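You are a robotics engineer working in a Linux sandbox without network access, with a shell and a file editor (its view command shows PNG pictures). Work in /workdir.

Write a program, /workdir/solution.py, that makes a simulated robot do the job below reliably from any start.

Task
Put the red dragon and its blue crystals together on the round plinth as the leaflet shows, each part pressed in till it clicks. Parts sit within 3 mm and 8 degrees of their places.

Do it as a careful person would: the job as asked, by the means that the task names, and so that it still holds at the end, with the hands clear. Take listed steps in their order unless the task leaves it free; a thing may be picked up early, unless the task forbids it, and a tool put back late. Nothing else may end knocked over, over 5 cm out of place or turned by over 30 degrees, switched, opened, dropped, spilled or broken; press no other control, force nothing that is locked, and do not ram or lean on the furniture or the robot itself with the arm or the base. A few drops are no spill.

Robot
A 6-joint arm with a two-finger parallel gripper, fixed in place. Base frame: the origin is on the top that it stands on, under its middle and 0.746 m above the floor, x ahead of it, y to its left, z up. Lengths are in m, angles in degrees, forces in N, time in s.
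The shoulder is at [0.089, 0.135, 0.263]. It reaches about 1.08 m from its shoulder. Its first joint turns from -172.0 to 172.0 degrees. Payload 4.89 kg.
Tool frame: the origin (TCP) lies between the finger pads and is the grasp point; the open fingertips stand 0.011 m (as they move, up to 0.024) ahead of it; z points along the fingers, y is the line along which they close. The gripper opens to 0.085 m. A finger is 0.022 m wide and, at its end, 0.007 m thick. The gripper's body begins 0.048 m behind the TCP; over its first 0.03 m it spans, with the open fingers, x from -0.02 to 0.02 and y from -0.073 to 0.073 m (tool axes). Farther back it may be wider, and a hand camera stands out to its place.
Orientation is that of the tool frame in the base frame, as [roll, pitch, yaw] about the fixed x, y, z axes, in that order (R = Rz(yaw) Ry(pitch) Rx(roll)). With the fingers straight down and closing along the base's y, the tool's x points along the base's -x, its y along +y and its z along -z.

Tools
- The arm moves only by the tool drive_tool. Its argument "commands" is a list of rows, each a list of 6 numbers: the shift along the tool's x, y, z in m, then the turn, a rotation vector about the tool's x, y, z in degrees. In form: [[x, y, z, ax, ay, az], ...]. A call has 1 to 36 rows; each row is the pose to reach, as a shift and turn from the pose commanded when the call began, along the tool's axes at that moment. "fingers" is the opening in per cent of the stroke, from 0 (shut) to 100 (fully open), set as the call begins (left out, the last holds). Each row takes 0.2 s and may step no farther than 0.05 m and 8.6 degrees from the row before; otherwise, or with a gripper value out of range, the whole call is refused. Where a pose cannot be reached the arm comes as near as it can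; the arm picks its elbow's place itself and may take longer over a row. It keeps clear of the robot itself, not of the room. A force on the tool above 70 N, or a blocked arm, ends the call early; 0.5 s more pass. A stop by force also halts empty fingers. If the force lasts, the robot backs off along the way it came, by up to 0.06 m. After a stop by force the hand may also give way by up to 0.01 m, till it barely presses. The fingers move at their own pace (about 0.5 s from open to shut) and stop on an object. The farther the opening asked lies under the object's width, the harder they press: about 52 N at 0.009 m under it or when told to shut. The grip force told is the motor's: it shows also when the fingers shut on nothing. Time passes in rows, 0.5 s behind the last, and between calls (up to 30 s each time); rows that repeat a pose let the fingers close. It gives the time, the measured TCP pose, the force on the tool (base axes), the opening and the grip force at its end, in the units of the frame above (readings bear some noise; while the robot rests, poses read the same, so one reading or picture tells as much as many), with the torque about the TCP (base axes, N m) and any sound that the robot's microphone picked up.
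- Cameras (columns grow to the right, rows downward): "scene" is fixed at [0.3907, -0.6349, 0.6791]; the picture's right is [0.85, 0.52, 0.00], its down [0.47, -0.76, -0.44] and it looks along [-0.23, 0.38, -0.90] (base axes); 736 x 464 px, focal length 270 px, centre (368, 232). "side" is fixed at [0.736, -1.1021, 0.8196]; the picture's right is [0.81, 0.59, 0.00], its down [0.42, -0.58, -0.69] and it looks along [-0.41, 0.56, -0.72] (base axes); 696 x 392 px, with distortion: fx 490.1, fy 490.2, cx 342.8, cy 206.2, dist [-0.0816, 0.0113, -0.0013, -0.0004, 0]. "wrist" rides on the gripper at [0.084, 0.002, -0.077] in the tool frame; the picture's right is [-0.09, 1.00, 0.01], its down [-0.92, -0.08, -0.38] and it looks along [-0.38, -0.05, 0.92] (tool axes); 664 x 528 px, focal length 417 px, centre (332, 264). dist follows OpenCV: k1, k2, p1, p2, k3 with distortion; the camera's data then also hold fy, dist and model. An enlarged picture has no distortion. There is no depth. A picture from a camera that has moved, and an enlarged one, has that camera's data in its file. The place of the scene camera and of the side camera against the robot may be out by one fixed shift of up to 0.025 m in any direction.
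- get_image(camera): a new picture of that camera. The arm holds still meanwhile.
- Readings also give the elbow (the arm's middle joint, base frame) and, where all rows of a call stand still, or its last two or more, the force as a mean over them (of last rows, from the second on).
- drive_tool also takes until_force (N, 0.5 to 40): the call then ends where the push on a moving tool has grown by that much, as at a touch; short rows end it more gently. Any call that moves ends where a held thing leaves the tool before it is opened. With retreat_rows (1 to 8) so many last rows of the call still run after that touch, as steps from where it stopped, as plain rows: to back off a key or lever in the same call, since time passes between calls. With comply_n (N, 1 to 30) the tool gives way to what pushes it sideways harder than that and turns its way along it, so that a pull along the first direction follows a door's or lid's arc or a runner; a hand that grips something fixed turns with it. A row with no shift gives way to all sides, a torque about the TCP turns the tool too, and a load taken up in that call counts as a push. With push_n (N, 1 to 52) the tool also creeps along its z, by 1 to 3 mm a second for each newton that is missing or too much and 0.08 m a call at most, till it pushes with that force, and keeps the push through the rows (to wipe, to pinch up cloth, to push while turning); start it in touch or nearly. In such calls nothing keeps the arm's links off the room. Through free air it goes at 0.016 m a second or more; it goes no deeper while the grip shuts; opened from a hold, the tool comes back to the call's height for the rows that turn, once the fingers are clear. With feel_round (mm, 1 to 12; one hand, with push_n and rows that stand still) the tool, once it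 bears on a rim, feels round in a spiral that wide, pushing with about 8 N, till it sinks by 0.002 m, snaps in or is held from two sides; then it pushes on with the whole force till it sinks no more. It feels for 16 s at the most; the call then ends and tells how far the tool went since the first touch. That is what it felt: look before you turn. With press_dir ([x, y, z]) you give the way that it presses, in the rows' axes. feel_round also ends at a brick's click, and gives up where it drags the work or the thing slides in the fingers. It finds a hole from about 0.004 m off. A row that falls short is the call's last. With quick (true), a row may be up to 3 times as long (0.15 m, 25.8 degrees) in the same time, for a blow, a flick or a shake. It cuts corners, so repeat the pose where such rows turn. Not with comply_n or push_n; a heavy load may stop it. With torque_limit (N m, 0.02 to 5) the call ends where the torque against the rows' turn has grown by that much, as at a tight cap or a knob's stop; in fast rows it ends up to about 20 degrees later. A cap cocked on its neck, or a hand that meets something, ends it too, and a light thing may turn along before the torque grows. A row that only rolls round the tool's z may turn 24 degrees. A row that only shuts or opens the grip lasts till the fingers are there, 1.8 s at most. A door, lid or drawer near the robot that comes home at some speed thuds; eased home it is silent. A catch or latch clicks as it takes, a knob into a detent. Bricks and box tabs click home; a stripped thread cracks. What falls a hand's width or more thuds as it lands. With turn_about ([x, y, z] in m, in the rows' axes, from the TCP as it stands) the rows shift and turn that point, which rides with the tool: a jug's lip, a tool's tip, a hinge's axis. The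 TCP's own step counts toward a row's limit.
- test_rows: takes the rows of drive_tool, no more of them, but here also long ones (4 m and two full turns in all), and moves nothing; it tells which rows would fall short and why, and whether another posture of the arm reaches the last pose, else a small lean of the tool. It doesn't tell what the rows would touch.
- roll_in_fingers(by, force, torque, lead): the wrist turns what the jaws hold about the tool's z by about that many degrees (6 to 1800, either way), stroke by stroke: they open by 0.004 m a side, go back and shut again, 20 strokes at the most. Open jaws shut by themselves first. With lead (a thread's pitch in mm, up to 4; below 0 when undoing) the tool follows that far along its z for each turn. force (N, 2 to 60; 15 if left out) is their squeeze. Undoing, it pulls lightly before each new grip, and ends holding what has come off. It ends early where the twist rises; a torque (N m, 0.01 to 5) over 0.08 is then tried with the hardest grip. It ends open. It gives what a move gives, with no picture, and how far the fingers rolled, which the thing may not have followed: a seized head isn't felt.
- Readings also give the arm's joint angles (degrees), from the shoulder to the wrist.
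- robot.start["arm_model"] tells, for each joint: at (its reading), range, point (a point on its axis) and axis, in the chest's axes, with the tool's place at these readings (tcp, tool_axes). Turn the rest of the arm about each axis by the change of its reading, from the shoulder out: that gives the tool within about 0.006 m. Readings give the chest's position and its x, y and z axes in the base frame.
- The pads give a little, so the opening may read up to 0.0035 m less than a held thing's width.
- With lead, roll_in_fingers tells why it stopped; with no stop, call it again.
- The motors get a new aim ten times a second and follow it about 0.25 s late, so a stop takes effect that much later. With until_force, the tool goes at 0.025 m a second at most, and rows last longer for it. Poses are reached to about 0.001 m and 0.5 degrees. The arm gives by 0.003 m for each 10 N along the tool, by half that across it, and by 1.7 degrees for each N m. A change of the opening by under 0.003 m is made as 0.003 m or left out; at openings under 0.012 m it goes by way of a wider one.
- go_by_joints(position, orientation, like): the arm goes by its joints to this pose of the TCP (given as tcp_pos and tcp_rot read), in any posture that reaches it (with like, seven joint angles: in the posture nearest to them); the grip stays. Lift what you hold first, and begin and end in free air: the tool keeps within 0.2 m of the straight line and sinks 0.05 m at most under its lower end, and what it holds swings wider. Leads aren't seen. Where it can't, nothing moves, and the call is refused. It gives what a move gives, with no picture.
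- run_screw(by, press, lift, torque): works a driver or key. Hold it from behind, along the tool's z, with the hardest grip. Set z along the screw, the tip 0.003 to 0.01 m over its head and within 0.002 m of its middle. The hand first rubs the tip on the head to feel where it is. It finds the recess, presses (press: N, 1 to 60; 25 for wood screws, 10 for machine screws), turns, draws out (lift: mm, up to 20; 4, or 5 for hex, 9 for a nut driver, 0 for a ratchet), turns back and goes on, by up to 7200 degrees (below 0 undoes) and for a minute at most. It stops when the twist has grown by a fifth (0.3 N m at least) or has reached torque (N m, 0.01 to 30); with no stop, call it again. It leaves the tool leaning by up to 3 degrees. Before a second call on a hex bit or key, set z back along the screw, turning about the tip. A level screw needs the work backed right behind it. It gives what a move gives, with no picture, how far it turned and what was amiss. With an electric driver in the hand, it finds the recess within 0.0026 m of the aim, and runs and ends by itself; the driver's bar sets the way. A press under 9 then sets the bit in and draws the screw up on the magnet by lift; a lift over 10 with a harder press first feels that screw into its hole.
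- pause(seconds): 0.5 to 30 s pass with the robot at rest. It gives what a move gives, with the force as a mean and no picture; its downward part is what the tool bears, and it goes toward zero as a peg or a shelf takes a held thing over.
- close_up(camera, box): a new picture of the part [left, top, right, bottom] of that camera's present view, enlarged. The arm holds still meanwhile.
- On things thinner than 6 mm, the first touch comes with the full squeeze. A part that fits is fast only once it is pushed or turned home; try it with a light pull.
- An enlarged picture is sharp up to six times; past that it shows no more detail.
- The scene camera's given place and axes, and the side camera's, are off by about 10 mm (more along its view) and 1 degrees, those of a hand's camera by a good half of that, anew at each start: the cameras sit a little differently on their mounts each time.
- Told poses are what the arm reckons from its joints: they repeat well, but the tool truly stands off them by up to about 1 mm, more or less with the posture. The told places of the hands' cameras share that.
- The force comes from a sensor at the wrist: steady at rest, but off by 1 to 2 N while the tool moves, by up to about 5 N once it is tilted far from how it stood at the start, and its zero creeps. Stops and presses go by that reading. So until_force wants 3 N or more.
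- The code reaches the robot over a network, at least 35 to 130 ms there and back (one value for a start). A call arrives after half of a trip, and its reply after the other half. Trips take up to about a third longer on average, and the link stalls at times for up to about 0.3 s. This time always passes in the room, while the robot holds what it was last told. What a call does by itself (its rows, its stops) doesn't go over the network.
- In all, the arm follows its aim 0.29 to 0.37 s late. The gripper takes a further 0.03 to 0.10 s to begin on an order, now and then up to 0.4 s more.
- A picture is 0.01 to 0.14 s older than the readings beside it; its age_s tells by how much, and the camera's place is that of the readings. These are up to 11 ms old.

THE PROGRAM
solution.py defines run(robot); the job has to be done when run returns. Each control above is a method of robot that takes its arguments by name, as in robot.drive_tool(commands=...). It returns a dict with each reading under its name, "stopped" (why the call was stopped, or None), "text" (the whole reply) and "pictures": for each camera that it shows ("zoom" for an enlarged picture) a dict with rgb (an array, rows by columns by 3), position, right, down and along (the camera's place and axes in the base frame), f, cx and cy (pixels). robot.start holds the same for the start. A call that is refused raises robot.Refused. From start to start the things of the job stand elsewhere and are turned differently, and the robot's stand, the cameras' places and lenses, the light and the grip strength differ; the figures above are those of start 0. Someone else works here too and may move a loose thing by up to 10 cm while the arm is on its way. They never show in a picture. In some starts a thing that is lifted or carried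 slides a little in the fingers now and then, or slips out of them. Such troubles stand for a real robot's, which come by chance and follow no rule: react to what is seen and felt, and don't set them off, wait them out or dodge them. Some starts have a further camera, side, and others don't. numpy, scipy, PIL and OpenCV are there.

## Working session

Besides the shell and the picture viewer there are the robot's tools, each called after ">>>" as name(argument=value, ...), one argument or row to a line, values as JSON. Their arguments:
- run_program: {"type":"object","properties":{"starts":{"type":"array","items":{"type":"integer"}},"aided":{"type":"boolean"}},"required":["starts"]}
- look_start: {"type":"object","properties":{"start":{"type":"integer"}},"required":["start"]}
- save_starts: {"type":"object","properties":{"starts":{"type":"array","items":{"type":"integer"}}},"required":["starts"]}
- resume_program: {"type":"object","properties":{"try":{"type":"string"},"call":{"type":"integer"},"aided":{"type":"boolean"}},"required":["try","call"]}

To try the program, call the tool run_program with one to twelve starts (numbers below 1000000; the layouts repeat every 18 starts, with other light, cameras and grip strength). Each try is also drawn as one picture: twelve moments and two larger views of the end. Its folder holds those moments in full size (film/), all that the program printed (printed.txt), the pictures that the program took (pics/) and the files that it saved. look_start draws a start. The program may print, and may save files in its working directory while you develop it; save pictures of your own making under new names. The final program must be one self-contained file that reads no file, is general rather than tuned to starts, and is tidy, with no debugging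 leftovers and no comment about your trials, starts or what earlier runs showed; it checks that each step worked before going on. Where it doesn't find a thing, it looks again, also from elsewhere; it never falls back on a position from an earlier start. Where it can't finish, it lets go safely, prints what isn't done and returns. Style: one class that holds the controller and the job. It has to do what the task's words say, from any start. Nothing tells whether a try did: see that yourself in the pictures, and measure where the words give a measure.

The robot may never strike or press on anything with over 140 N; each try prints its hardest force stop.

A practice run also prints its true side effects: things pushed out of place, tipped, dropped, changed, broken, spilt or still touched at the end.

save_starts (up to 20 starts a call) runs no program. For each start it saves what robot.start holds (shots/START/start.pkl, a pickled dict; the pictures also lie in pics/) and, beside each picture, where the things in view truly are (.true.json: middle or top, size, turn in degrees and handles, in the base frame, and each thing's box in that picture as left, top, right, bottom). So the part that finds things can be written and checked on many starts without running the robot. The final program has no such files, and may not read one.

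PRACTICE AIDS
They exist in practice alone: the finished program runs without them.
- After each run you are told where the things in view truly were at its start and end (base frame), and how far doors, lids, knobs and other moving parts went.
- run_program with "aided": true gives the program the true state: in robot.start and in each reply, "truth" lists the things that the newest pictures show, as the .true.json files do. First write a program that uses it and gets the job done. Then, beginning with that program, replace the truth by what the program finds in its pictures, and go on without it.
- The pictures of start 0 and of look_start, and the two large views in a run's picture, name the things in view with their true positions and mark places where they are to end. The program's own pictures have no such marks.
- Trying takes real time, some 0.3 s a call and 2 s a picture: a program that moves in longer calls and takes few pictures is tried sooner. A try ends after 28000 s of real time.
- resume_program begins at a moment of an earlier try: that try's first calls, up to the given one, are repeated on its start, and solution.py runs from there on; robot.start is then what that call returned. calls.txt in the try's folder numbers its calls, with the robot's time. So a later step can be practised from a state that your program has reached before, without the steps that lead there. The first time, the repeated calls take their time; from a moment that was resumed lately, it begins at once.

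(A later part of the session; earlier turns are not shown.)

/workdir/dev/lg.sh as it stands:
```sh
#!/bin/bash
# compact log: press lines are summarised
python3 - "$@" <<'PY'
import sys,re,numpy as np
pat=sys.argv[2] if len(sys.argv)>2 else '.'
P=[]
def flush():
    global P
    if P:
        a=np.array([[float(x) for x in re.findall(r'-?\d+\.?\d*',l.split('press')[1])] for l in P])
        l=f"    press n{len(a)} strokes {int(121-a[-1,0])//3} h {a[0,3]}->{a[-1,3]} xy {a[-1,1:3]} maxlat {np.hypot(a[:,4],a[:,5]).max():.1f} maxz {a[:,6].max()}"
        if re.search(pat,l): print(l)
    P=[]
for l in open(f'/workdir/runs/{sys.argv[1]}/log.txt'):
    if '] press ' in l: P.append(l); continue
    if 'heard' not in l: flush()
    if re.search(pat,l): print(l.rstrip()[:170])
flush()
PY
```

```bash
cd /workdir && wc -l src/* && df -h . && cat src/z_job.py
```

```text
    83 src/a_geometry.py
   132 src/b_shapes.py
   111 src/c_mesh.py
   116 src/d_edges.py
   119 src/e_search.py
    63 src/f_calibrate.py
    84 src/g_arm.py
   191 src/h_room.py
   138 src/i_grasp.py
   107 src/j_survey.py
   901 src/z_job.py
  2045 total
Filesystem      Size  Used Avail Use% Mounted on
/dev/vda        252G  7.5G   74G  10% /
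# ---------------------------------------------------------------- the controller and the job

SURE = 0.56
PRESS = 55


class Setback(Exception):
    """A step went wrong; a new look and a new try may mend it."""


class DragonBuilder:
    """Finds the kit with the hand camera, then mounts the parts in the leaflet's order."""

    def __init__(self, robot):
        self.robot, self.rng = robot, np.random.default_rng(3)
        self.held, self.clicks = None, 0
        self.read(robot.start)
        self.lens = view_of(robot.start["pictures"]["wrist"])
        self.camera = inverse(self.tool) @ self.lens.told
        self.camera_error, self.white = np.zeros(6), {"wrist": 1, "zoom": 1}
        self.scale, self.sizes, self.table = 1.0, {"stand": 1.0}, 0.0
        self.poses, self.last_seen, self.on_table = {"stand": np.eye(4)}, {}, []
        self.mounted, self.pressed, self.dragged_from = [], [], []
        self.failures = {name: [] for name in SEATS}

    # ------------------------------------------------------------ moving

    def read(self, reply):
        self.tool = pose(Rotation.from_euler("xyz", reply["tcp_rot"], degrees=True).as_matrix(), reply["tcp_pos"])
        self.gap = round(float(np.clip(reply["finger_gap"], 0, OPEN)), 4)
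        self.force, self.touched = np.array(reply["wrist_force"]), bool(reply.get("stopped"))
        sounds = " ".join(line for line in reply["text"].split("\n") if "heard" in line)
        self.clicks += sounds.count("snap") - sounds.count("pop")
        slack = self.held and reply["gripper_force"] < 3 and self.robot.pause(seconds=1)["gripper_force"] < 3
        if slack or self.held and self.gap < 1.2 * MM:
            name = self.held.name
            self.last_seen[name], self.held = np.r_[self.tool[:2, 3], self.table], None
            self.set_fingers(self.gap + PLAY)
            raise Setback(f"the {name} slipped out of the fingers")

    def drive(self, poses, gap=None, **options):
        """Drive through tool poses; tells whether the arm went all the way."""
        if gap is not None:
            options["fingers"] = float(np.clip(100 * gap / OPEN, 0, 100))
        for k in range(0, len(poses), 20):
            steps = [inverse(self.tool) @ T for T in poses[k:k + 20]]
            reply = self.robot.drive_tool(commands=[np.r_[T[:3, 3], turn_of(T)].tolist() for T in steps], **options)
            self.note(reply, options)  #DEV
            self.read(reply)
            if self.touched or "out of reach" in reply["text"]:
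                return False
        return True

    def glide(self, T, step=0.015, **options):
        return self.drive(straight(self.tool, T, step), **options)

    def set_fingers(self, gap):
        self.drive([self.tool] * 3, gap)

    def model(self, name):
        return model_of(name, self.sizes.get(name, self.scale))

    def racks(self):
        return [rack for rack in RACKS if rack in self.poses]

    def table_middle(self):
        return moved(self.poses["leaflet"], [0, -0.33, 0])

    def missing(self):
        return [name for name in SEATS if name not in self.poses and not (self.held and self.held.name == name)]

    def room(self, without=()):
        """All that the arm has to keep clear of.

        Unseen things may reach up to floor, and a held part is carried behind edge, over the table."""
        things = tuple((name, self.sizes.get(name, self.scale), tuple(T.ravel())) for name, T in self.poses.items()
                       if name not in without)
        room = Record(cloud=cloud_around(things), table=self.table - MM, floor=0.3, wall=shift([0, 9, 0]), edge=-9,
                      laden=bool(self.held))
        if "leaflet" in self.poses:
            room.floor = 0.14 if set(WINGS) & set(self.missing()) else 0.06
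            room.wall = self.poses["leaflet"] @ shift([0, 0.12, 0])
        for rack in self.racks():
            room.wall[:3, :3] = self.poses[rack][:3, :3]
            room.edge = self.poses[rack][:3, 3] @ room.wall[:3, 1] - 0.24
        return room

    def load(self, *gaps):
        """Balls that fill the hand, as it is and at further openings, and what it holds."""
        balls = [hand_balls(gap) for gap in {round(gap, 3) for gap in (self.gap,) + gaps}]
        if self.held:
            points = moved(inverse(self.held.grip), thinned(self.model(self.held.name).skin, 7 * MM))
            balls.append(np.c_[points, np.full(len(points), 3 * MM)])
        return np.concatenate(balls)

    def travel(self, goal, gap=None, gentle=0.0):
        """Go to a pose round everything known, by feel for a last gentle stretch; tells whether there was a way."""
        trip = self.room(), self.tool, goal, self.load(self.gap if gap is None else gap), self.rng
        sweeps = route(*trip) or route(*trip) or route(*trip)
        if sweeps is None:
            self.log("no route", joints_at(self.tool).round(), joints_at(goal).round())  #DEV
            return False
        for T in sweeps:
            rows = T[:0:-3][::-1]
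            far = np.flatnonzero(length((rows - goal)[:, :3, 3]) >= gentle).max(initial=-1) + 1
            if not (self.drive(rows[:far], gap) and self.drive(rows[far:], gap, until_force=10)):
                touched = self.touched
                self.glide(T[max(0, length((T - self.tool).reshape(-1, 16)).argmin() - 3)])
                if touched:
                    raise Setback("the hand met something on its way")
                return False
        return self.glide(goal)

    # ------------------------------------------------------------ looking

    def look(self, centre=None, radius=None):
        """A picture from the hand camera, enlarged around a place if one is given."""
        if centre is None:
            kind, reply = "wrist", self.robot.get_image(camera="wrist")
        else:
            seen, size = moved(inverse(self.tool @ self.camera), centre), np.array(self.lens.rgb.shape[1::-1])
            half = size * np.clip(radius * self.lens.f / max(seen[2], 0.03) / size[1], 1 / 12, 1 / 2)
            middle = np.clip(to_pixels(self.lens, seen), half, size - half)
            box = np.round(np.r_[middle - half, middle + half]).astype(int).tolist()
            kind, reply = "zoom", self.robot.close_up(camera="wrist", box=box)
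        view = view_of(reply["pictures"][kind])
        view.kind, view.tool, view.gap = kind, view.told @ inverse(self.camera), self.gap
        self.keep(view)  #DEV
        view.rgb *= self.white[kind]
        view.pose = nudged(view.told, self.camera_error)
        return self.covered([view], self.poses)[0]

    def covered(self, views, sought=()):
        """Mark in views what the hand and the known things hide, but for the things sought."""
        for view in views:
            things = {name: T for name, T in self.poses.items() if name != "stand"}
            if self.held:
                things[self.held.name] = view.tool @ inverse(self.held.grip)
            names = [name for name in things if name not in sought]
            mesh = joined([hand_mesh(view.gap, slice(5))] + [self.model(name).mesh for name in names],
                          [view.tool] + [things[name] for name in names])
            shown, near = render(view, mesh, np.eye(4))
            view.cover = cv2.dilate(near.astype(np.float32), np.ones((3, 3)))
            view.colours = np.where(shown >= 0, mesh.colours[mesh.patches[shown]], NOTHING)
        return views

    def aimed_at(self, centre, roll, lean, distance, aside=(0, 0)):
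        """The tool pose from which the camera has a place in view, in its middle or aside of that."""
        yaw = heading(centre - SHOULDER) + 166 - roll
        T = turn(UP * yaw) @ turn([lean[1], lean[0], 0]) @ turn([180, 0, 0])
        return shift(centre - moved(T @ self.camera, distance * np.r_[aside, 1])) @ T

    def roomy(self, T):
        room = self.room()
        return T[clearance(room, T, self.load(OPEN), 0.03, room.floor) > 0.018]

    def look_round(self, centre, radius, distance=0.24, sought=()):
        """Visit poses that show a place from ever new sides, with nothing in between, and a wing not edge on."""
        T = np.array([self.aimed_at(centre, roll, (forward, sideways), far) for roll in range(-160, 161, 20)
                      for forward in (-25, 0, 20) for sideways in (-20, 0, 20) for far in (distance, distance + 0.1)])
        T = self.roomy(T)
        sights, tree = (T @ self.camera)[:, :3, 3] - centre, self.room(sought).cloud.tree
        lines = centre + unit(sights)[:, None, None] * np.arange(0.01, 0.2, 0.006)[:, None, None] \
            + directions(12) * radius * 0.5
        hidden = (tree.query(lines, distance_upper_bound=4 * MM)[0] < 1).any(1).mean(1)
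        costs = 6 * hidden + 10 * length(sights) + (angle(sights, UP) / 45) ** 2
        if len(sought) == 1 and sought[0] in WINGS:
            costs += 2 * np.exp(-(unit(sights) @ self.poses[sought[0]][:3, 1] / 0.4) ** 2)
        while np.isfinite(costs).any():
            best = np.argmin(costs + length(joints_at(T) - joints_at(self.tool)) / 150)
            costs[best] = np.inf
            if self.travel(T[best]):
                costs += np.maximum(55 - angle(sights, sights[best]), 0) / 8
                yield

    def views_of(self, centre, radius, count, sought=()):
        return [self.look(centre, radius) for _ in islice(self.look_round(centre, radius, sought=sought), count)]

    def look_from_high(self, centre, roll, lean=0):
        """A wide picture from above everything on the table, or None where the arm can't get."""
        T = level([*centre[:2], 0.36], heading(centre - SHOULDER) + 166 - roll) @ turn([0, lean, 0]) @ turn([180, 0, 0])
        return self.look() if joint_room(joints_at(T)) > 0 and self.travel(T, OPEN) else None

    # ------------------------------------------------------------ finding the kit

    def slide_to(self, place):
        poses = straight(self.tool, pose(self.tool[:3, :3], place), 0.03)
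        self.drive(list(takewhile(lambda T: joint_room(joints_at(T)) > -3, poses)))

    def get_over_plinth(self):
        """Rise, swing clear of the stand's pole and go over the plinth; yields the rough places where it may be."""
        spots = [spot_plinth(view_of(picture), np.array([0.35, 0, 0.015]), 0.95)
                 for picture in self.robot.start["pictures"].values()]
        places = [spot.place for spot in sorted(spots, key=lambda spot: -spot.score) if spot.score > 0.12]
        places += [moved(turn(UP * yaw, SHOULDER), [0.62, 0, 0.015]) for yaw in (0, -35, 35, -70, 70)]
        self.slide_to(np.maximum(self.tool[:3, 3], [-9, -9, 0.36]))
        pan = joints_at(self.tool)[0]
        if not -100 < pan < 80:
            self.drive([turn(UP * k, SHOULDER) @ self.tool for k in np.linspace(0, np.clip(pan, -100, 80) - pan, 30)])
        self.slide_to(np.r_[self.tool[:2, 3], 0.36])
        self.slide_to(np.r_[places[0][:2], 0.36])
        for place in places:
            view = self.look_from_high(place, 45 * np.sign(joints_at(self.tool)[5]))
            if view:
                spot = spot_plinth(view, place, 0.5)
                self.log("plinth spot", place, spot.place, spot.score)  #DEV
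                if spot.score > 0.1:
                    yield spot.place

    def survey(self):
        """Find the leaflet and the plinth, calibrate the hand camera on the plinth, and find every part."""
        for centre in self.get_over_plinth():
            self.poses = {"stand": np.eye(4)}
            way = np.sign(joints_at(self.tool)[5])
            around = [self.look_from_high(centre, way * roll, lean) for roll in (135, 45, -45, -135) for lean in (0, 22)]
            wide, around = list(filter(None, around[::2])), list(filter(None, around))
            if len(wide) < 2:
                continue
            self.balance(around, centre)
            if self.find_leaflet(around, centre * [1, 1, 0], 5) and self.calibrate(centre, around):
                self.find_leaflet(self.covered(around, ["leaflet"]), self.poses["plinth"][:3, 3], 0.5)
                self.find_missing(wide)
                return True
        raise Setback("the plinth and the leaflet weren't found")

    def balance(self, views, centre):
        """Make the stone of the plinth grey, in these views and in later ones of their kind."""
        stone = [project(view, centre + directions(300)[None] * [0.045, 0.045, 0]) for view in views]
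        colour = np.median(np.concatenate([sample(view.rgb, at)[within(view, at)] for view, at in zip(views, stone)]), 0) + 1
        self.white[views[0].kind] *= colour.mean() / colour
        for view in views:
            view.rgb *= colour.mean() / colour

    def find_leaflet(self, views, plinth, doubt):
        for view in views:
            view.doubt = doubt
        fit = fit_leaflet(views, plinth)
        self.log("leaflet", fit.share, fit.pose[:3, 3], fit.size)  #DEV
        if fit.share > 0.5:
            self.poses["leaflet"], self.sizes["leaflet"] = fit.pose, fit.size
        return fit.share > 0.5

    def calibrate(self, centre, wide):
        """Look at the plinth from many sides: that gives the camera's true seat, the plinth and the kit's size."""
        shots = ((-140, 0, 0.3, (0, 0)), (-100, 0, 0.3, (0.42, 0)), (-60, 25, 0.3, (0, -0.3)),
                 (-20, -10, 0.3, (-0.42, 0)), (20, 15, 0.33, (0, 0)), (60, -20, 0.28, (0.42, -0.2)),
                 (100, 5, 0.3, (-0.42, -0.2)), (140, -10, 0.27, (0, 0)))
        for _ in range(2):
            views = []
            for roll, lean, distance, aside in shots[::-1 if joints_at(self.tool)[5] > 0 else 1]:
                T = self.roomy(np.array([self.aimed_at(centre, roll, (lean + (12 - lean) * k, 0), distance + 0.1 * k,
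                                                       np.multiply(aside, 1 - k * k)) for k in np.linspace(0, 1, 9)]))
                if len(T) and self.travel(T[0]):
                    views.append(self.look(centre, 0.115))
            if len(views) < 4:
                return False
            self.camera_error, points = camera_error(views, centre)
            for view in views + wide:
                view.pose = nudged(view.told, self.camera_error)
            centre = np.median([spot_plinth(view, centre, 0.2).place for view in views + wide], 0)
            top = np.median(np.r_[points[length(points - centre) < 0.06, 2], 0.022])
            fit = fit_plinth(views[3:] + views[:3], mesh_of(SOLIDS["plinth"]), np.r_[centre[:2], top - 0.0255],
                             (0.93, 1.0), 4)
            self.log("plinth", len(views), fit.share, fit.pose[:3, 3], fit.size, top, self.camera_error, "spot", centre)  #DEV
            if fit.share > 0.62:
< truncated lines 280-642 >
...lf):
        """Raise the held part a little, the way that is most clear.

        The grip is no harder than the part's leverage asks for, since a hard one flings a part that slips."""
        lever = length(self.pinch() - shape_of(self.held.name, self.scale).heart)
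        eased = min(self.gap, self.held.grasp.width) - max(2.5 * MM, lever * (0.16 if self.held.name == "body" else 0.045))
        if eased > 3.5 * MM:
            self.set_fingers(eased)
        ways = np.r_[[UP], directions(60)[:14]]
        room, load = self.room(), self.load()
        clear = sum(clearance(room, np.array([shift(way * far) @ self.tool for way in ways]), load, 6 * MM)
                    for far in (0.008, 0.016, 0.025))
        upright = self.held_pose()[2, 2] > 0.98
        self.glide(shift(0.025 * ways[0 if upright else np.argmax(clear + 0.01 * ways[:, 2])]) @ self.tool, 0.005)

    def carry(self, places):
        """Take the held part to just over the best place that it can be put in with this grip."""
        room, held = self.room(), self.held
        best_fee = min(place.fee for place in places if place.goal)
        costs = np.array([place.fee - best_fee if place.goal and held.grasp.final else place.left for place in places])
        misses = sum(place.misses for place in places)
        costs = costs.clip(0, 60) + [3 * (place.misses + misses * (place.depth > 0)) + hold_costs(
            room, shift(2 * MM * UP) @ place.pose, held.grip[None], np.array([held.grasp.width]), True)[0] for place in places]
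        for k in np.argsort(costs)[:8]:
            over = shift(UP * (places[k].depth + 0.012)) @ places[k].pose
            if costs[k] < np.inf and self.travel(over @ held.grip, gentle=0.03):
                self.log("carried to", places[k].on, costs[k], "up", places[k].pose[2, :3].round(2), "tilt", angle(self.tool[:3, 2], -UP).round())  #DEV
                return places[k]
        raise Setback(f"there is no place for the {held.name} in this grip")

    def aim(self, place, view):
        """Correct a place by what the view from just over it shows."""
        T, mouth = self.poses[place.on], place.pose[:3, 3]
        if place.on == "plinth":
            names, shape = ["plinth"] + self.mounted, self.dragon(mouth)
        else:
            names, shape = [place.on], Record(mesh=self.model(place.on).mesh, middle=moved(inverse(T), mouth))
        fit = refine(self.covered([view], names), shape, T, doubt=(0.8, 0.8, 0.4, 0.05, 0.05, 0.3))
        self.log("aim", fit.share, ((moved(fit.pose, shape.middle) - mouth) / MM).round(1), turn_of(inverse(T) @ fit.pose)[2])  #DEV
        if fit.share > 0.4:
            place.pose = fit.pose @ inverse(T) @ place.pose
        elif place.on == "plinth" and fit.share:
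            self.find_plinth_again()
            return np.less(apart(T, self.poses["plinth"]), (2 * MM, 1)).all()
        return True

    def all_clicked(self):
        return self.clicks > len(self.mounted)

    def press(self, place, force, rest):
        """Press the held part down till it clicks or bears the force, then ease off; tells whether it went in.

        On the rim of a hole it slides round in a spiral, turning to and fro; once inside, a part that reaches far out
        is turned straight again. It gives way before it levers anything loose."""
        k = np.linspace(0, 1, 121)
        twist = {"body": 0.8, "crystal": 3}.get(self.held.name, 7) * k * np.sin(21 * k)
        spiral = np.c_[2.6 * k ** 0.5 * np.cos(41 * k ** 0.5), 2.6 * k ** 0.5 * np.sin(41 * k ** 0.5), 0 * k, twist]
        rim, borne = place.depth / MM - 1.8, 0
        for _ in range(80):
            push, (*aside, height) = self.force - rest, (self.held_pose() - place.pose)[:3, 3] / MM
            inside = not place.depth or height < 0.47 * place.depth / MM
            rim = max(rim, height) if push[2] > 2.5 else rim
            wanted = force if inside else min(force, 4.5 + 3.7 * max(rim - height, 0) ** 1.3)
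            bears, high = push[2] > 0.75 * wanted, place.depth and height > 2.5
            self.log("   press", len(spiral), (moved(inverse(place.pose), self.held_pose()[:3, 3]) / MM).round(1), (push @ place.pose[:3, :3]).round(1))  #DEV
            borne += inside and bears
            if borne > (10 if high else 2) or self.all_clicked() or max(-height, length(aside)) > 4 or len(spiral) < 4:
                break
            sideways = unit(push[:2] + 1e-6) * np.clip((length(push[:2]) - 3 * bool(bears and high)) / 6, 0, 0.8)
            steps = np.r_[sideways, np.clip((push[2] - wanted) / 5, -1.5, 1), 0][None]
            if inside and place.depth and self.held.name in WINGS + ("tail",):
                steps[0, 3] = np.clip(turn_of(inverse(self.held_pose()) @ place.pose)[2], -1.2, 1.2)
            if bears and high:
                steps, spiral = steps + (spiral[1:4] - spiral[0]) * [1, 1, 1, height > rim - 1.5], spiral[3:]
            self.drive([shift(step[:3] * MM) @ turn(step[3] * UP, self.held_pose()[:3, 3]) @ self.tool for step in steps])
        for _ in range(6):
            push = self.force - rest
            if length(push) < 3.5:
                break
            self.drive([shift(np.clip(push / [8, 8, 5], -6, 6) * MM) @ self.tool])
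        if borne and force == PRESS:
            self.pressed.append(self.held.name)
        return self.all_clicked() or not place.depth or inside and height > -4

    def lower(self, place):
        """Set the held part down or into its hole; tells whether it is there."""
        T, home = place.pose @ self.held.grip, place.on == "plinth" and self.held.grasp.final
        for rise in (6 * MM, 3 * MM):
            self.glide(shift(UP * (place.depth + rise)) @ T)
        rest = self.force
        self.glide(shift(-2 * MM * UP) @ T, 0.001, until_force=3.5)
        inside = self.press(place, PRESS if home else 9 if place.depth else 3, rest)
        if self.all_clicked() or not (inside and place.depth):
            return inside
        self.check_held()
        error = inverse(place.pose) @ self.held_pose()
        self.log("in hole", (error[:3, 3] / MM).round(1), turn_of(error).round(1))  #DEV
        return length(error[:2, 3]) < 3 * MM and error[2, 3] < 0.55 * place.depth and angle(error[:3, 2], UP) < 12

    def put(self, places):
        """Put the held part in the best of its places, and tell which that was."""
        self.lift()
        for _ in range(7):
            self.check_held()
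            place, grip = self.carry(places), self.held.grip
            self.set_fingers(0)
            view = self.check_held()
            if place.on != "table" and not self.aim(place, view):
                places = self.places_for(self.held.name, self.room())
            elif np.less(apart(grip, self.held.grip), (3 * MM, 4)).all():
                if self.lower(place):
                    return place
                place.misses += 1
            self.lift()
        raise Setback(f"the {self.held.name} didn't go into its hole")

    def release(self):
        held, T = self.held, self.held_pose()
        self.poses[held.name], self.held = T, None
        self.set_fingers(max(self.gap, held.grasp.width) + PLAY)
        self.glide(self.tool @ shift(-STAND_OFF * UP), 0.008)

    def put_back(self, T):
        """Set the held part down where it lay or, if there is no way there, on what is below."""
        with suppress(Setback):
            self.travel(shift(0.02 * UP) @ T @ self.held.grip, gentle=0.03)
        if self.held:
            self.glide(shift(-0.3 * UP) @ self.tool, 0.003, until_force=4)
            self.release()

    def drag(self, name):
        """Set the shut fingertips on a lying part that can't be gripped where it is, and draw it into the open."""
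        T = self.poses[name]
        for drag in islice(self.plan_drags(name), 90) if T[2, 2] < 0.95 else ():
            self.log("drag option", drag.way, drag.blockers)  #DEV
            if self.clear_away(drag.blockers, drag.space):
                return
            if not drag.blockers and self.travel(shift(0.02 * UP) @ drag.hand, 0, 0.03):
                self.glide(shift(-8 * MM * UP) @ drag.hand, 0.002, until_force=4)
                self.log("drag", drag.way, "touch", (self.tool - drag.hand)[2, 3] / MM, self.force, "tilt", angle(self.tool[:3, 2], -UP).round())  #DEV
                self.drive([self.tool] * 5 + straight(self.tool, shift(drag.way) @ self.tool, length(drag.way) / 14),
                           push_n=6, press_dir=(-self.tool[2, :3]).tolist())
                self.log("dragged", (self.tool - drag.hand)[:3, 3] / MM, self.force)  #DEV
                self.poses[name] = shift((self.tool - drag.hand)[:3, 3] * [1, 1, 0]) @ T
                self.dragged_from.append(drag.start)
                self.glide(shift(0.02 * UP) @ self.tool)
                return
        raise Setback(f"there is no way to take the {name} to its seat")

    def transfer(self, name, grasps, places):
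        """Take a part one step on its way; the hand ends empty."""
        start, seated = self.poses[name], self.in_seat(name, (3 if name in self.pressed else 8) * MM)
        self.pick(name, grasps)
        try:
            if seated and self.held.grasp.final:
                self.press(places[0], PRESS, self.force)
            elif self.put(places).on != "table":
                self.failures[name].pop()
            self.release()
        finally:
            if self.held:
                self.put_back(start)

    def clear_away(self, names, keep_out):
        """Move one of some loose parts out of some balls, and see where it has come to lie; tells whether one was taken."""
        for name in names:
            grasps, places = self.plan(name, keep_out=keep_out)
            if grasps:
                with suppress(Setback):
                    self.transfer(name, grasps, places)
                self.locate(name)
                return True
        return False

    def make_way(self, name):
        """Clear away a loose part that keeps the hand from a part or from its seat; tells whether there was one."""
        points = np.array([self.poses[name][:3, 3], self.seat_of(name)[:3, 3]])
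        near = sorted(self.loose(name), key=lambda other: length(self.poses[other][:3, 3] - points).min())
        for others in [[other] for other in near] + [near[:count] for count in range(2, len(near) + 1)]:
            for grasp in self.plan(name, others)[0][:1]:
                T = (self.poses[name] @ grasp.pose)[None]
                keep_out = np.r_[carried(T, hand_balls(OPEN))[0], arm_balls(joints_at(T))[0], np.c_[points, [0.08, 0.12]]]
                if self.clear_away(others, keep_out):
                    return True
        return False

    # ------------------------------------------------------------ the job

    def check_plinth(self, views, place):
        """Note how the plinth stands after a part was pushed into it."""
        fit = refine(self.covered(views, ["plinth"] + self.mounted), self.dragon(place), self.poses["plinth"],
                     (6, 4, 3, 2, 1.2, 0.8, 0.5), (3, 3, 0.2, 0.02, 0.02, 2))
        self.log("plinth after", fit.share, ((fit.pose - self.poses["plinth"])[:3, 3] / MM).round(1))  #DEV
        if fit.share > 0.5:
            self.set_plinth(fit.pose)
        else:
            self.find_plinth_again()

    def press_others_again(self):
        """Press the mounted parts once more, till the one that has popped loose clicks."""
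        for name in self.mounted:
            grasps, places = self.plan(name)
            firm = [grasp for grasp in grasps if grasp.final]
            if firm and not self.all_clicked():
                with suppress(Setback):
                    self.transfer(name, firm, places)

    def keep_in_reach(self, name):
        """Move a part away from the plinth if the growing dragon would bar the way to it."""
        centre = self.poses["plinth"][:3, 3]
        if name in self.poses and length(self.poses[name][:3, 3] - centre) < 0.25:
            later = self.cost_with(name, {other: self.seat_of(other) for other in takewhile(name.__ne__, SEATS)})
            if later > 30 and later > self.cost_with(name, {}) + 8 and self.locate(name):
                self.clear_away([name], np.r_[centre, 0.14][None])

    def advance(self, name):
        """Look how a part lies and take it one step on; tells whether it has clicked and sits in its place."""
        if name in self.poses and not self.all_clicked():
            self.check_around(self.poses[name][:3, 3], name)
        views = self.locate(name)
        if not views:
            raise Setback(f"the {name} wasn't found")
        if self.all_clicked() or apart(self.poses[name], self.seat_of(name))[0] < 0.015:
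            self.check_plinth(views, self.poses[name][:3, 3])
            E = inverse(self.seat_of(name)) @ self.poses[name]  #DEV
            self.log("SEATED", name, self.clicks, (E[:3, 3] / MM).round(1), turn_of(E).round(1))  #DEV
        if self.in_seat(name, 3 * MM) and (self.all_clicked() or self.pressed.count(name) > 1):
            if not self.all_clicked():
                self.press_others_again()
            if not self.all_clicked():
                print(f"The {name} sits in its place, but no click was heard.")
            self.mounted.append(name)
            self.clicks = len(self.mounted)
            self.set_plinth(self.poses["plinth"])
            return True
        self.clicks = min(self.clicks, len(self.mounted))
        grasps, places = self.plan(name)
        if grasps:
            self.transfer(name, grasps, places)
        elif not self.make_way(name):
            self.drag(name)
        return False

    def keep_trying(self, tries, step, *things):
        """Repeat a step till it succeeds, or fails again and again in the same way."""
        troubles = []
        while len(troubles) < tries and (len(troubles) < 10 or len(set(troubles[-10:])) > 1 or not troubles[-1]):
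            try:
                if step(*things):
                    return
                troubles.append("")
            except (Setback, self.robot.Refused) as setback:
                self.log("SETBACK", setback)  #DEV
                troubles.append(str(setback))
        raise Setback(troubles[-1] or "a part didn't click home")

    def run(self):
        try:
            self.keep_trying(3, self.survey)
            for name in SEATS:
                self.checkpoint(name)  #DEV
                self.keep_trying(50, self.advance, name)
                for later in ("neck", "head") if name == "body" else ():
                    with suppress(Setback):
                        self.keep_in_reach(later)
            print("The dragon and its crystals are in their places.")
        except Setback as trouble:
            print(f"Stopped: {trouble}. Not mounted: {', '.join(name for name in SEATS if name not in self.mounted)}.")
        with suppress(Setback):
            self.travel(shift(0.08 * UP) @ self.tool)


def run(robot):
    DragonBuilder(robot).run()
```

```bash
cd /workdir && sed -n 280,470p src/z_job.py
```

```text
                views = views[-6:] + self.wide_views(place, 2)
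            tried = []
            for blue in (False, True):
                while names := [name for name in self.missing() if (name == "crystal") == blue]:
                    lumps = [lump for lump in blobs(self.covered(views), self.table_middle(), 0.7, blue)
                             if all(length(lump.centre - other) > 0.02 for other in tried)]
                    if not lumps or len(tried) > 9:
                        break
                    tried.append(lumps[0].centre)
                    self.identify(lumps[0], names, views)
            if not self.missing():
                return

    def wide_views(self, place, count):
        views = []
        for _ in islice(self.look_round(place, 0.05, 0.38, list(self.poses.keys() - {"stand", "leaflet"})), count):
            views.append(self.look())
        return views

    def identify(self, lump, names, wide):
        """Find out from close by which part a lump is and how it lies."""
        views = self.covered(self.views_of(lump.centre, np.clip(lump.radius + 0.035, 0.07, 0.11), 2))
        lumps = blobs(views + wide, np.r_[lump.centre[:2], self.table], 0.12, names == ["crystal"])
        if len(views) < 2 or not lumps:
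            return
        lump = max(lumps, key=lambda other: other.size / (0.02 + length(other.centre - lump.centre)) ** 2)

        def unlikeness(name):
            points = thinned(self.model(name).skin, 6 * MM)
            radius = np.percentile(length(points - points.mean(0)), 90)
            return (abs(np.log(len(points) / lump.size)) + 2 * abs(np.log(radius / lump.radius))
                    + ((name in WINGS) != (lump.top > self.table + 0.085)))

        fits = {}
        for name in sorted(names, key=unlikeness):
            if name in WINGS and not fits.keys() & WINGS and self.find_racked_wing(lump, views, wide):
                return
            fits[name] = search(views, shape_of(name, self.scale), lump.centre, 0.008)
            self.log("  try", name, fits[name].share, lump.centre, lump.size, lump.radius, lump.top)  #DEV
            if fits[name].share > 0.7 and (name not in WINGS or set(WINGS) & set(names) <= fits.keys()):
                break
        name = max(fits, key=lambda name: fits[name].share)
        if fits[name].share > SURE:
            self.poses[name] = fits[name].pose
            self.on_table.append(moved(fits[name].pose, shape_of(name, self.scale).middle))

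    def find_racked_wing(self, lump, views, wide):
        """A wing that stands upright, and the rack under it, which also tells the two wings apart."""
        pairs = [(name, rack) for name, rack in zip(WINGS, RACKS) if name in self.missing() and rack not in self.poses]
        upright = dict(freedom=UP, count=3, turns=Rotation.from_rotvec(np.outer(np.linspace(0, 2 * np.pi, 400), UP)))
        for limits in (upright, {}) if pairs and lump.top > self.table + 0.07 else ():
            fits = []
            for name, rack in pairs:
                fit = search(views, shape_of(name, self.scale), lump.centre, 0.012, **limits)
                under = fit_standing(views + wide, self.model(rack).mesh,
                                     level([*fit.pose[:2, 3], self.table], heading(fit.pose[:, 0])), 1,
                                     (8, 5, 3, 2, 1, 1), (2, 2, 0.5, 3, 0.01))
                fits.append(Record(share=min(fit.share, under.share), poses={name: fit.pose, rack: under.pose}))
                self.log("  try", name, fit.share, under.share, lump.centre)  #DEV
            if best_of(fits).share > 0.5:
                self.poses.update(best_of(fits).poses)
                return True
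        return False

    def seat_of(self, name):
        return self.poses["plinth"] @ shift(np.multiply(SEATS[name], self.scale * MM))

    def dragon(self, middle):
        """The plinth with what is mounted on it, as one shape."""
        seats = [inverse(self.poses["plinth"]) @ self.seat_of(name) for name in self.mounted]
        return Record(mesh=joined([self.model(name).mesh for name in ["plinth"] + self.mounted], [np.eye(4)] + seats),
                      middle=moved(inverse(self.poses["plinth"]), middle))

    def set_plinth(self, T):
        self.poses["plinth"] = T
        self.poses.update({name: self.seat_of(name) for name in self.mounted})

    def find_plinth_again(self):
        """Search for the plinth afresh; a fit that comes out just where it stood needn't be a sure one."""
        names, before = ["plinth"] + self.mounted, self.poses["plinth"]
        centre = before[:3, 3] + 0.018 * UP
        for _ in range(3):
            spots = [spot_plinth(view, centre, 0.35) for view in self.wide_views(centre, 2)]
            centre = max(spots, key=lambda spot: spot.score).place if spots else centre
            self.set_plinth(pose(before[:3, :3], np.r_[centre[:2], self.table]))
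            views = self.covered(self.views_of(centre, 0.115, 3, names), names)
            fit = fit_plinth(views, self.dragon(centre).mesh, self.poses["plinth"][:3, 3], (1,), 0.01)
            self.log("plinth again", fit.share, fit.pose[:3, 3])  #DEV
            if fit.share > (0.4 if np.less(apart(before, fit.pose), (3 * MM, 2)).all() else SURE):
                return self.set_plinth(fit.pose)
        self.set_plinth(before)
        raise Setback("the plinth wasn't found again")

    def check_around(self, place, but):
        """Make sure with a wide picture that the things around a place, but one, still are where they were."""
        for view in self.wide_views(place, 1):
            doubted = []
            for name in self.loose(but):
                shape, T = shape_of(name, self.scale), self.poses[name]
                heart = moved(T, shape.heart)
                if within(view, project(view, heart), 15):
                    votes = vote_map(self.covered([view], [name])[0], heart, shape.radius)
                    if vote([votes], shape, T[None, :3, :3], heart[None])[0] * MM ** 2 < -0.15 * shape.areas.min():
                        doubted.append(name)
            centre = self.poses["plinth"][:3, 3]
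            if within(view, project(view, centre), 20):
                fit = refine(self.covered([view], ["plinth"] + self.mounted), self.dragon(centre), self.poses["plinth"],
                             (3, 2, 1), (1, 1, 0.5, 0.1, 0.1, 0.5))
                self.log("plinth check", fit.share, "doubted", doubted)  #DEV
                if fit.share < 0.45:
                    self.find_plinth_again()
            for name in doubted:
                self.locate(name)

    def loose(self, but):
        return [name for name in SEATS if name in self.poses and name not in self.mounted + [but]]

    def locate(self, name):
        """Look closely at how a part lies now, and search if it isn't where it was; returns the views that show it."""
        shape = shape_of(name, self.scale)
        for _ in range(3):
            if name not in self.poses:
                self.find_missing([], self.last_seen.get(name))
            if name not in self.poses:
                break
            guess = self.poses[name]
            views = self.covered(self.views_of(moved(guess, shape.middle), shape.radius + 0.012, 2, [name]), [name])
            fit = refine(views, shape, guess)
            if fit.share < 0.68 and views:
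                fit = best_of([fit, search(views, shape, moved(guess, shape.heart), 0.008)])
            self.log("locate", name, fit.share, np.round(apart(guess, fit.pose), 4), "up", fit.pose[2, :3].round(2))  #DEV
            if fit.share > SURE:
                self.poses[name] = fit.pose
                return views
            self.last_seen[name] = self.poses.pop(name)[:3, 3]
        return []

    def in_seat(self, name, height):
        """Whether a part stands in its seat, less than a height from home."""
        error = inverse(self.seat_of(name)) @ self.poses[name]
        turned = min(length(turn_of(error @ turn(UP * yaw))) for yaw in range(0, 360, 90 if name == "crystal" else 360))
        return length(error[:2, 3]) < 2.8 * MM and abs(error[2, 3]) < height and turned < 7.5

    # ------------------------------------------------------------ planning

    def free_spots(self, room, radius):
        """Up to five spots of the table with room for a part."""
        # The table top is convex, so it lies under everything between the things that stand on it.
        feet = [moved(T, self.model(name).mesh.points) for name, T in self.poses.items() if name in ("leaflet",) + RACKS]
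        sides = ConvexHull(np.vstack(feet + self.on_table + [self.poses["plinth"][:3, 3]])[:, :2]).equations
        spots = level_grid(np.r_[self.poses["plinth"][:2, 3], self.table], 0.5, 0.015).reshape(-1, 3)
        spots = spots[(spots[:, :2] @ sides[:, :2].T + sides[:, 2]).max(1) < -0.4 * radius]
        free = cKDTree(thinned(room.cloud.tree.data * [1, 1, 0], 4 * MM)[:, :2]).query(spots[:, :2])[0] - radius
        for _ in range(5):
            if free.max() > 4 * MM:
                yield spots[free.argmax()]
                free[length(spots - spots[free.argmax()]) < 0.09] = 0

    def edge_fee(self, place):
        """What it costs to put a part near the table's front edge."""
        return 16 * max(-0.32 - moved(inverse(self.poses["leaflet"]), place)[1], 0)

    def places_for(self, name, room):
        """Where a part can be put: its seat first, then free rack holes and free spots on the table.

        A wing can also lean on a rack, which lets a finger under it."""
        bulk, shape, mm, places = bulk_of(name, self.scale), shape_of(name, self.scale), self.scale * MM, []
        pegged = bulk[:, 2].min() < -MM
        ends = np.array([self.poses.get(name, self.tool), self.seat_of(name)])[:, :2, 3]

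        def add(T, on, fee):
            depth = 0 if on == "table" else (10.5 if pegged else 6.8) * mm
            detour = length(ends - T[:2, 3]).sum() - length(ends[1] - ends[0])
            fee += (self.edge_fee(T[:3, 3]) + 4 * detour) * (on != "plinth")
            places.append(Record(pose=T, on=on, depth=depth, fee=fee, left=fee + 5, misses=0, goal=on == "plinth"))

        def is_free(points):
            return np.isinf(room.cloud.tree.query(points, distance_upper_bound=6 * MM)[0]).all()

        for yaw in range(0, 360, 90 if name == "crystal" else 360):
            add(self.seat_of(name) @ turn(UP * yaw), "plinth", 8 if name == "head" else 0)
        for rack in self.racks() if pegged else ():
            for y, yaw in product((0,) + RACK_HOLES[rack], range(0, 360, 90)):
                T = self.poses[rack] @ level([0, y * mm, RACK_TOP * mm], yaw)
                if is_free(moved(T, bulk[bulk[:, 2] > 8 * MM])):
                    add(T, rack, 1)
        spots = list(self.free_spots(room, shape.radius))
        for up in RESTS[name]:
            lying = pose(Rotation.align_vectors(UP, up)[0].as_matrix())
            for spot, yaw in product(spots, range(0, 360, 45)):
                T = lying @ shift(-shape.middle)
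```

```bash
cd /workdir && sed -n 470,655p src/z_job.py
```

```text
                T = lying @ shift(-shape.middle)
                add(level(spot - UP * moved(T, bulk)[:, 2].min(), yaw) @ T, "table", 0.5 if up[2] == 1 else 2)
            leaning = turn([0, -23, 0]) @ turn(-UP * heading(lying[:, 2])) @ lying
            leaning[:3, 3] = -79 * mm, -moved(leaning, shape.middle)[1], -moved(leaning, bulk)[:, 2].min()
            for rack, y, yaw in product(self.racks() if name in WINGS else (), (-35, -90, -145), (0, 180)):
                T = self.poses[rack] @ level([0, y * mm, 0], yaw) @ leaning
                if is_free(moved(T, bulk) + 0.01 * UP):
                    add(T, "table", 2)
        return places

    def plan(self, name, without=(), keep_out=None):
        """The grasps that can begin to bring a part home, or else out of some balls, best first, and its places."""
        grasps, room = grasps_of(name, self.scale), self.room([name, *without])
        places, final = self.places_for(name, room), grasps.firm | (keep_out is not None)
        doubts = np.zeros(len(grasps.cost))
        for k in self.failures[name]:
            alike = length((grasps.pose - grasps.pose[k])[:, :3, :3].reshape(-1, 9)) < 0.8
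            doubts += (grasps.hold == grasps.hold[k]) * (0.7 + 1.5 * alike) + alike
        if keep_out is not None:
            places, points = [place for place in places if not place.goal], thinned(self.model(name).skin, 0.015)
            for place in places:
                away = length(moved(place.pose, points)[:, None] - keep_out[:, :3]) - keep_out[:, 3]
                place.goal, place.fee = True, place.fee + 200 * max(0.06 - away.min(), 0)
        total = plan_moves(room, grasps, self.poses[name], places, final, doubts ** 2 / 3)
        self.log("plan", name, total.min(), total.min() < np.inf and [places[k].on for k in plan_moves.chain], without, keep_out is not None)  #DEV
        return [Record(number=k, pose=grasps.pose[k], width=grasps.width[k], final=final[k], cost=total[k])
                for k in np.argsort(total)[:60] if total[k] < np.inf], places

    def cost_with(self, name, changes, without=()):
        """What it would cost to bring a part home if some things stood elsewhere or were gone."""
        poses = self.poses
        self.poses = poses | changes
        grasps, self.poses = self.plan(name, without)[0], poses
        return grasps[0].cost if grasps else 99

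    def ways_out(self, name, room, points):
        """Shifts of a lying part, first those that bring it nearest, round all fixed things, to where it can be gripped."""
        middle, ways = points.mean(0), level_grid(np.zeros(3), 0.36, 0.01).reshape(-1, 3)
        free = np.isinf(room.cloud.tree.query(points + ways[:, None], distance_upper_bound=3.5 * MM)[0]).all(1)
        inside = (middle + ways) @ room.wall[:3, 1] - room.edge
        ways = ways[free & (inside > 0.06)]
        links = cKDTree(ways).sparse_distance_matrix(cKDTree(ways), 0.015).tocsr()
        far = dijkstra(links, indices=np.flatnonzero(length(ways) < length(ways).min() + 0.03), min_only=True)
        fees = np.array([6 * self.edge_fee(place) + 10 * length(place - self.table_middle()) for place in middle + ways])
        goals, costs = [], np.full(len(ways), np.inf)
        for k in np.argsort(far)[:np.isfinite(far).sum()]:
            if len(goals) < 70 and (length(ways[goals] - ways[k]) > 0.035).all() and length(ways[k]) > 0.02:
                goals.append(k)
                cost = self.cost_with(name, {name: shift(ways[k]) @ self.poses[name]}, self.loose(name))
                costs = np.minimum(costs, cost + fees[k] + 80 * dijkstra(links, indices=k))
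        costs += fees + sum(5 * np.exp(-length((middle + ways - spot)[:, :2]) / 0.02) for spot in self.dragged_from)
        return [way for way in ways[np.argsort(costs)] if 0.018 < length(way) < 0.16]

    def plan_drags(self, name):
        """Yield straight ways to draw a part along by a fingertip near its middle, the most promising first.

        Each comes with the hand's pose, balls that fill the space it takes, and the loose parts in that space."""
        loose, T = self.loose(name), self.poses[name]
        room, points = self.room([name, *loose]), moved(T, thinned(bulk_of(name, self.scale), 4 * MM))
        clouds = {other: cloud_of(moved(self.poses[other], self.model(other).skin), 0.01) for other in loose}
        central = points[np.argsort(length((points - moved(T, shape_of(name, self.scale).heart))[:, :2]))[:24]]
        top = central[central[:, 2].argmax()]
        hands = np.array([turn(UP * yaw) @ turn([180, 0, 0]) @ turn([*lean, 0]) @ shift(-fingertip(0) * UP)
                          for yaw in range(0, 360, 30) for lean in product((0, -25, 25), (0, -20, 20, -40, 40))])
        hands[:, :3, 3] -= [moved(hand, min(hand_balls(0)[:, :3], key=lambda ball: hand[2, :3] @ ball)) for hand in hands]

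        def passes(track, cloud):
            free = cloud.tree.query(track, distance_upper_bound=4 * MM)[0].min(1)
            return free.min() > min(0.9 * free[0], 2 * MM) and free[-1] > 2 * MM

        for way in self.ways_out(name, room, points):
            track = points + np.arange(3 * MM, length(way), 3 * MM)[:, None, None] * unit(way)
            if not passes(track, room.cloud):
                continue
            stations = np.array([shift(top + 3 * MM * UP + k * way) for k in np.linspace(0, 1, 4)])
            costs = np.max([hold_costs(room, station, hands, np.zeros(len(hands)), True) for station in stations], 0)
            for k in np.argsort(costs)[:min(3, np.isfinite(costs).sum())]:
                balls = carried(stations @ hands[k], hand_balls(0))
                space = np.r_[balls.reshape(-1, 4), np.pad(thinned(track.reshape(-1, 3), 0.015), ((0, 0), (0, 1)))]
                yield Record(hand=shift(top) @ hands[k], start=points.mean(0), way=way, space=space, blockers=[
                    other for other, cloud in clouds.items()
                    if not passes(track, cloud) or distance_to(cloud, balls, 0.01).min() < 2 * MM])

    # ------------------------------------------------------------ handling a part

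    def reach_for(self, name, grasps):
        """Bring the open hand up to a part, for the best grasp that the arm gets to."""
        for grasp in grasps[:2] + grasps[2::8]:
            self.failures[name].append(grasp.number)
            if self.travel(self.poses[name] @ grasp.pose @ shift(-STAND_OFF * UP), grasp.width + PLAY, 0.04):
                return grasp
        raise Setback(f"the hand doesn't get to the {name}")

    def pick(self, name, grasps):
        """Take a last look at a part from close by, close in on it and grip it."""
        shape, T, grasp = shape_of(name, self.scale), self.poses[name], self.reach_for(name, grasps)
        self.log("grasp", grasps_of(name, self.scale).hold[grasp.number], "z", grasp.pose[:3, 2].round(2), "tilt", angle(self.tool[:3, 2], -UP).round())  #DEV
        view = self.look(moved(T, shape.middle), shape.radius + 0.005)
        fit = refine(self.covered([view], [name]), shape, T, doubt=(0.7, 0.7, 0.5, 0.7, 0.7, 0.7))
        self.log("pregrasp", fit.share, ((fit.pose - T)[:3, 3] / MM).round(1))  #DEV
        if 0 < fit.share < 0.42:
            raise Setback(f"the {name} isn't where it was")
        T = fit.pose @ grasp.pose
        if self.glide(T, 0.004, until_force=6) or apart(self.tool, T)[0] < 2.5 * MM:
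            self.set_fingers(0)
            self.log("gripped", self.gap / MM, grasp.width / MM, self.force)  #DEV
            if self.gap > max(1.5 * MM, 0.75 * grasp.width - 4 * MM):
                self.held = Record(name=name, grip=inverse(fit.pose) @ self.tool, grasp=grasp)
                del self.poses[name]
                return
            self.set_fingers(grasp.width + PLAY)
        self.glide(T @ shift(-STAND_OFF * UP))
        raise Setback(f"the fingers didn't get hold of the {name}")

    def held_pose(self):
        return self.tool @ inverse(self.held.grip)

    def pinch(self):
        """Where the fingers squeeze the held part, in its axes."""
        return moved(self.held.grip, UP * (fingertip(self.gap) - 8 * MM))

    def slid_fits(self, views, shape, pinned):
        """Fits of the held part from where it may have slid or turned to between the pads."""
        T = self.held_pose()
        for slid, far in ((0.7, 5), (4, 10), (2, 15)):
            yield refine(views, pinned, T, (8, 6, 4, 3, 2, 1.2, 0.8, 0.5), [slid] * 3 + [6] * 3)
            turns = Rotation.from_matrix(T[:3, :3]) * Rotation.from_rotvec(self.rng.normal(size=(300, 3)) * 0.25)
            yield search(views, shape, moved(T, shape.heart), 0.002, turns=turns, count=4)
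            for way in np.radians(range(0, 360, 45)):
                start = shift(self.tool[:3, :3] @ [np.cos(way), 0, np.sin(way)] * far * MM) @ T
                yield refine(views, pinned, start, (4, 3, 2, 1.2, 0.8, 0.5), [2] * 3 + [6] * 3)

    def check_held(self):
        """See how the part sits in the fingers, and return the view.

        A big change has to fit clearly better, the more so along the line of sight, where it hardly shows."""
        name, T = self.held.name, self.held_pose()
        shape = shape_of(name, self.scale)
        pinned = Record(mesh=shape.mesh, middle=self.pinch())
        views = self.covered([self.look(moved(T, shape.middle), shape.radius + 0.012)], [name])
        near = Record(share=-1)
        for degrees in np.r_[[0 * UP], 2 * np.eye(3), -2 * np.eye(3), 4 * directions(8)]:
            if near.share < 0.86:
                other = refine(views, pinned, T @ turn(degrees, pinned.middle), (2, 2, 1.2, 0.8, 0.5), [0.7] * 3 + [3] * 3)
                near = other if other.share > near.share + 0.06 else near
        fit, sight = near, unit(moved(T, pinned.middle) - views[0].pose[:3, 3])
        for other in self.slid_fits(views, shape, pinned) if near.share < 0.72 else ():
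            lead = 0.1 + min(20 * abs(sight @ (moved(other.pose, pinned.middle) - moved(T, pinned.middle))), 0.2)
            if other.share > max(near.share + lead, fit.share, 0.55) and other.support > 1.2 * near.support:
                fit = other
            if fit.share > 0.8:
                break
        E = inverse(T) @ fit.pose  #DEV
        self.log("in hand", fit.share, (E[:3, 3] / MM).round(1), turn_of(E).round(1), "gap", self.gap / MM)  #DEV
        if fit.share > 0.45:
            self.held.grip = inverse(fit.pose) @ self.tool
        return views[0]

    def lift(self):
        """Raise the held part a little, the way that is most clear.

        The grip is no harder than the part's leverage asks for, since a hard one flings a part that slips."""
        lever = length(self.pinch() - shape_of(self.held.name, self.scale).heart)
        eased = min(self.gap, self.held.grasp.width) - max(2.5 * MM, lever * (0.16 if self.held.name == "body" else 0.045))
        if eased > 3.5 * MM:
            self.set_fingers(eased)
        ways = np.r_[[UP], directions(60)[:14]]
        room, load = self.room(), self.load()
        clear = sum(clearance(room, np.array([shift(way * far) @ self.tool for way in ways]), load, 6 * MM)
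                    for far in (0.008, 0.016, 0.025))
        upright = self.held_pose()[2, 2] > 0.98
        self.glide(shift(0.025 * ways[0 if upright else np.argmax(clear + 0.01 * ways[:, 2])]) @ self.tool, 0.005)

    def carry(self, places):
        """Take the held part to just over the best place that it can be put in with this grip."""
        room, held = self.room(), self.held
        best_fee = min(place.fee for place in places if place.goal)
        costs = np.array([place.fee - best_fee if place.goal and held.grasp.final else place.left for place in places])
        misses = sum(place.misses for place in places)
        costs = costs.clip(0, 60) + [3 * (place.misses + misses * (place.depth > 0)) + hold_costs(
            room, shift(2 * MM * UP) @ place.pose, held.grip[None], np.array([held.grasp.width]), True)[0] for place in places]
        for k in np.argsort(costs)[:8]:
            over = shift(UP * (places[k].depth + 0.012)) @ places[k].pose
            if costs[k] < np.inf and self.travel(over @ held.grip, gentle=0.03):
                self.log("carried to", places[k].on, costs[k], "up", places[k].pose[2, :3].round(2), "tilt", angle(self.tool[:3, 2], -UP).round())  #DEV
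                return places[k]
```

```bash
cd /workdir && dev/lg.sh 067_start338 | grep -n -i -E "wing|SEATED|press" | sed -n 1,140p
```

```text
7:[90s p21] try right wing 0.83 0.88 [ 0.15 -0.775 0.054]
8:[90s p21] try left wing 0.59 0.31 [ 0.15 -0.775 0.054]
9:[104s p23] try left wing 0.85 0.87 [ 0.118 -0.363 0.056]
35:    press n6 strokes 0 h 1.5->1.4 xy [ 0.7 -0. ] maxlat 1.8 maxz 9.2
42:[260s p49] SEATED crystal 0 [0.1 0.2 1.5] [ -0. 0.2 -90.5]
48:    press n6 strokes 0 h 1.3->-0.1 xy [0.  0.2] maxlat 2.9 maxz 15.4
51:[292s p52] SEATED crystal 1 [0.1 0. 0.2] [ 0.2 0.2 -90.4]
61:    press n6 strokes 0 h -0.1->-0.1 xy [-1.4 -0. ] maxlat 3.6 maxz 0.7
71:    press n6 strokes 0 h 0.3->0.3 xy [-0.1  0. ] maxlat 0.6 maxz 4.1
84:    press n8 strokes 0 h 0.7->-0.4 xy [-0.3 -0. ] maxlat 2.5 maxz 21.5
88:[447s p72] SEATED body 2 [-0.2 0.6 0.1] [0.4 0.1 0. ]
101:    press n5 strokes 0 h -0.5->-0.5 xy [-0.2 -0.6] maxlat 3.1 maxz 0.6
112:    press n16 strokes 1 h 9.1->-0.0 xy [-0.1  1.3] maxlat 2.2 maxz 7.7
127:    press n7 strokes 0 h 1.2->-0.6 xy [-0.2 -0.2] maxlat 3.1 maxz 16.9
131:[630s p93] SEATED tail 3 [-0.1 -0.1 0.1] [0.4 0.1 0.2]
132:[630s p93] === checkpoint right wing call 440
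134:[644s p96] locate right wing 0.83 [0. 0.069] up [ 0.03 -0. 1. ]
135:[644s p96] plan right wing 2.37 ['plinth'] () False
144:    press n12 strokes 0 h 7.8->-0.6 xy [-0.7 -0.5] maxlat 7.1 maxz 15.0
145:[691s p99] TRUE dragon wing [ 0.116 -0.329 0.062] -> [ 0.21 -0.614 0.126] 100.0 0
146:[695s p101] locate right wing 0.8 [0.001 3.193] up [0. 0. 1.]
148:[695s p101] SEATED right wing 4 [ 0.2 0.1 -0.7] [ 0.1 -0. -3.3]
149:[695s p101] === checkpoint left wing call 493
151:[708s p104] locate left wing 0.86 [0. 0.198] up [-0.03 -0. 1. ]
152:[708s p104] plan left wing 1.22 ['plinth'] () False
161:    press n23 strokes 4 h 8.4->-0.1 xy [-0.2 -0.3] maxlat 5.0 maxz 28.7
162:[771s p107] TRUE dragon wing [ 0.21 -0.614 0.126] -> [ 0.185 -0.492 0.126] 103.0 0
163:[774s p109] locate left wing 0.82 [0. 0.336] up [0. 0. 1.]
165:[774s p109] SEATED left wing 5 [-0.3 0.1 -0.4] [ 0. -0.1 -0.3]
182:    press n6 strokes 0 h -0.3->0.1 xy [-1.9 -0.1] maxlat 3.6 maxz 0.2
193:    press n43 strokes 33 h 10.5->4.6 xy [ 3.8 -1.6] maxlat 8.8 maxz 11.7
208:    press n18 strokes 2 h 8.8->-0.0 xy [-0.2 -0. ] maxlat 3.3 maxz 23.2
212:[1035s p134] SEATED neck 6 [-0.1 0. 0.4] [ 0.4 -0.1 0.2]
234:    press n14 strokes 1 h 8.9->0.2 xy [-0.  -0.3] maxlat 1.8 maxz 10.2
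249:    press n14 strokes 0 h 8.9->-0.5 xy [ 0.3 -0.4] maxlat 3.0 maxz 14.4
253:[1213s p157] SEATED head 7 [ 0.2 0. -0.4] [ 0.4 -0.2 -0.3]
```

```bash
cd /workdir && dev/lg.sh 067_start338 | sed -n 132,149p; grep -n "" runs/067_start338/printed.txt | awk -F'[][]' '{print}' | grep -E "\[(6[5-9][0-9])s" | cut -c1-170
```

```text
[630s p93] === checkpoint right wing call 440
[634s p94] plinth check 0.8 doubted []
[644s p96] locate right wing 0.83 [0. 0.069] up [ 0.03 -0. 1. ]
[644s p96] plan right wing 2.37 ['plinth'] () False
[650s p96] grasp 0 z [ 0.26 0. -0.97] tilt 17.0
[650s p97] pregrasp 0.88 [-0.1 0.1 -0.1]
[654s p97] gripped 12.9 12.19 [ 1.6 1.9 -0.7]
[657s p98] in hand 0.78 [ 0. -0.2 0. ] [-0.5 0.3 -0.6] gap 12.9
[665s p98] carried to plinth 0.22 up [0. 0. 1.] tilt 15.0
[666s p99] in hand 0.76 [0.2 0.1 0.1] [-0.2 -0.3 0.1] gap 12.9
[666s p99] aim 0.81 [ 0.3 -0.2 -0.1] -0.02
[679s p99] heard: snap [-7.5, 1.5, 6.4]
    press n12 strokes 0 h 7.8->-0.6 xy [-0.7 -0.5] maxlat 7.1 maxz 15.0
[691s p99] TRUE dragon wing [ 0.116 -0.329 0.062] -> [ 0.21 -0.614 0.126] 100.0 0
[695s p101] locate right wing 0.8 [0.001 3.193] up [0. 0. 1.]
[695s p101] plinth after 0.8 [ 0.3 -0.3 -0. ]
[695s p101] SEATED right wing 4 [ 0.2 0.1 -0.7] [ 0.1 -0. -3.3]
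[695s p101] === checkpoint left wing call 493
```

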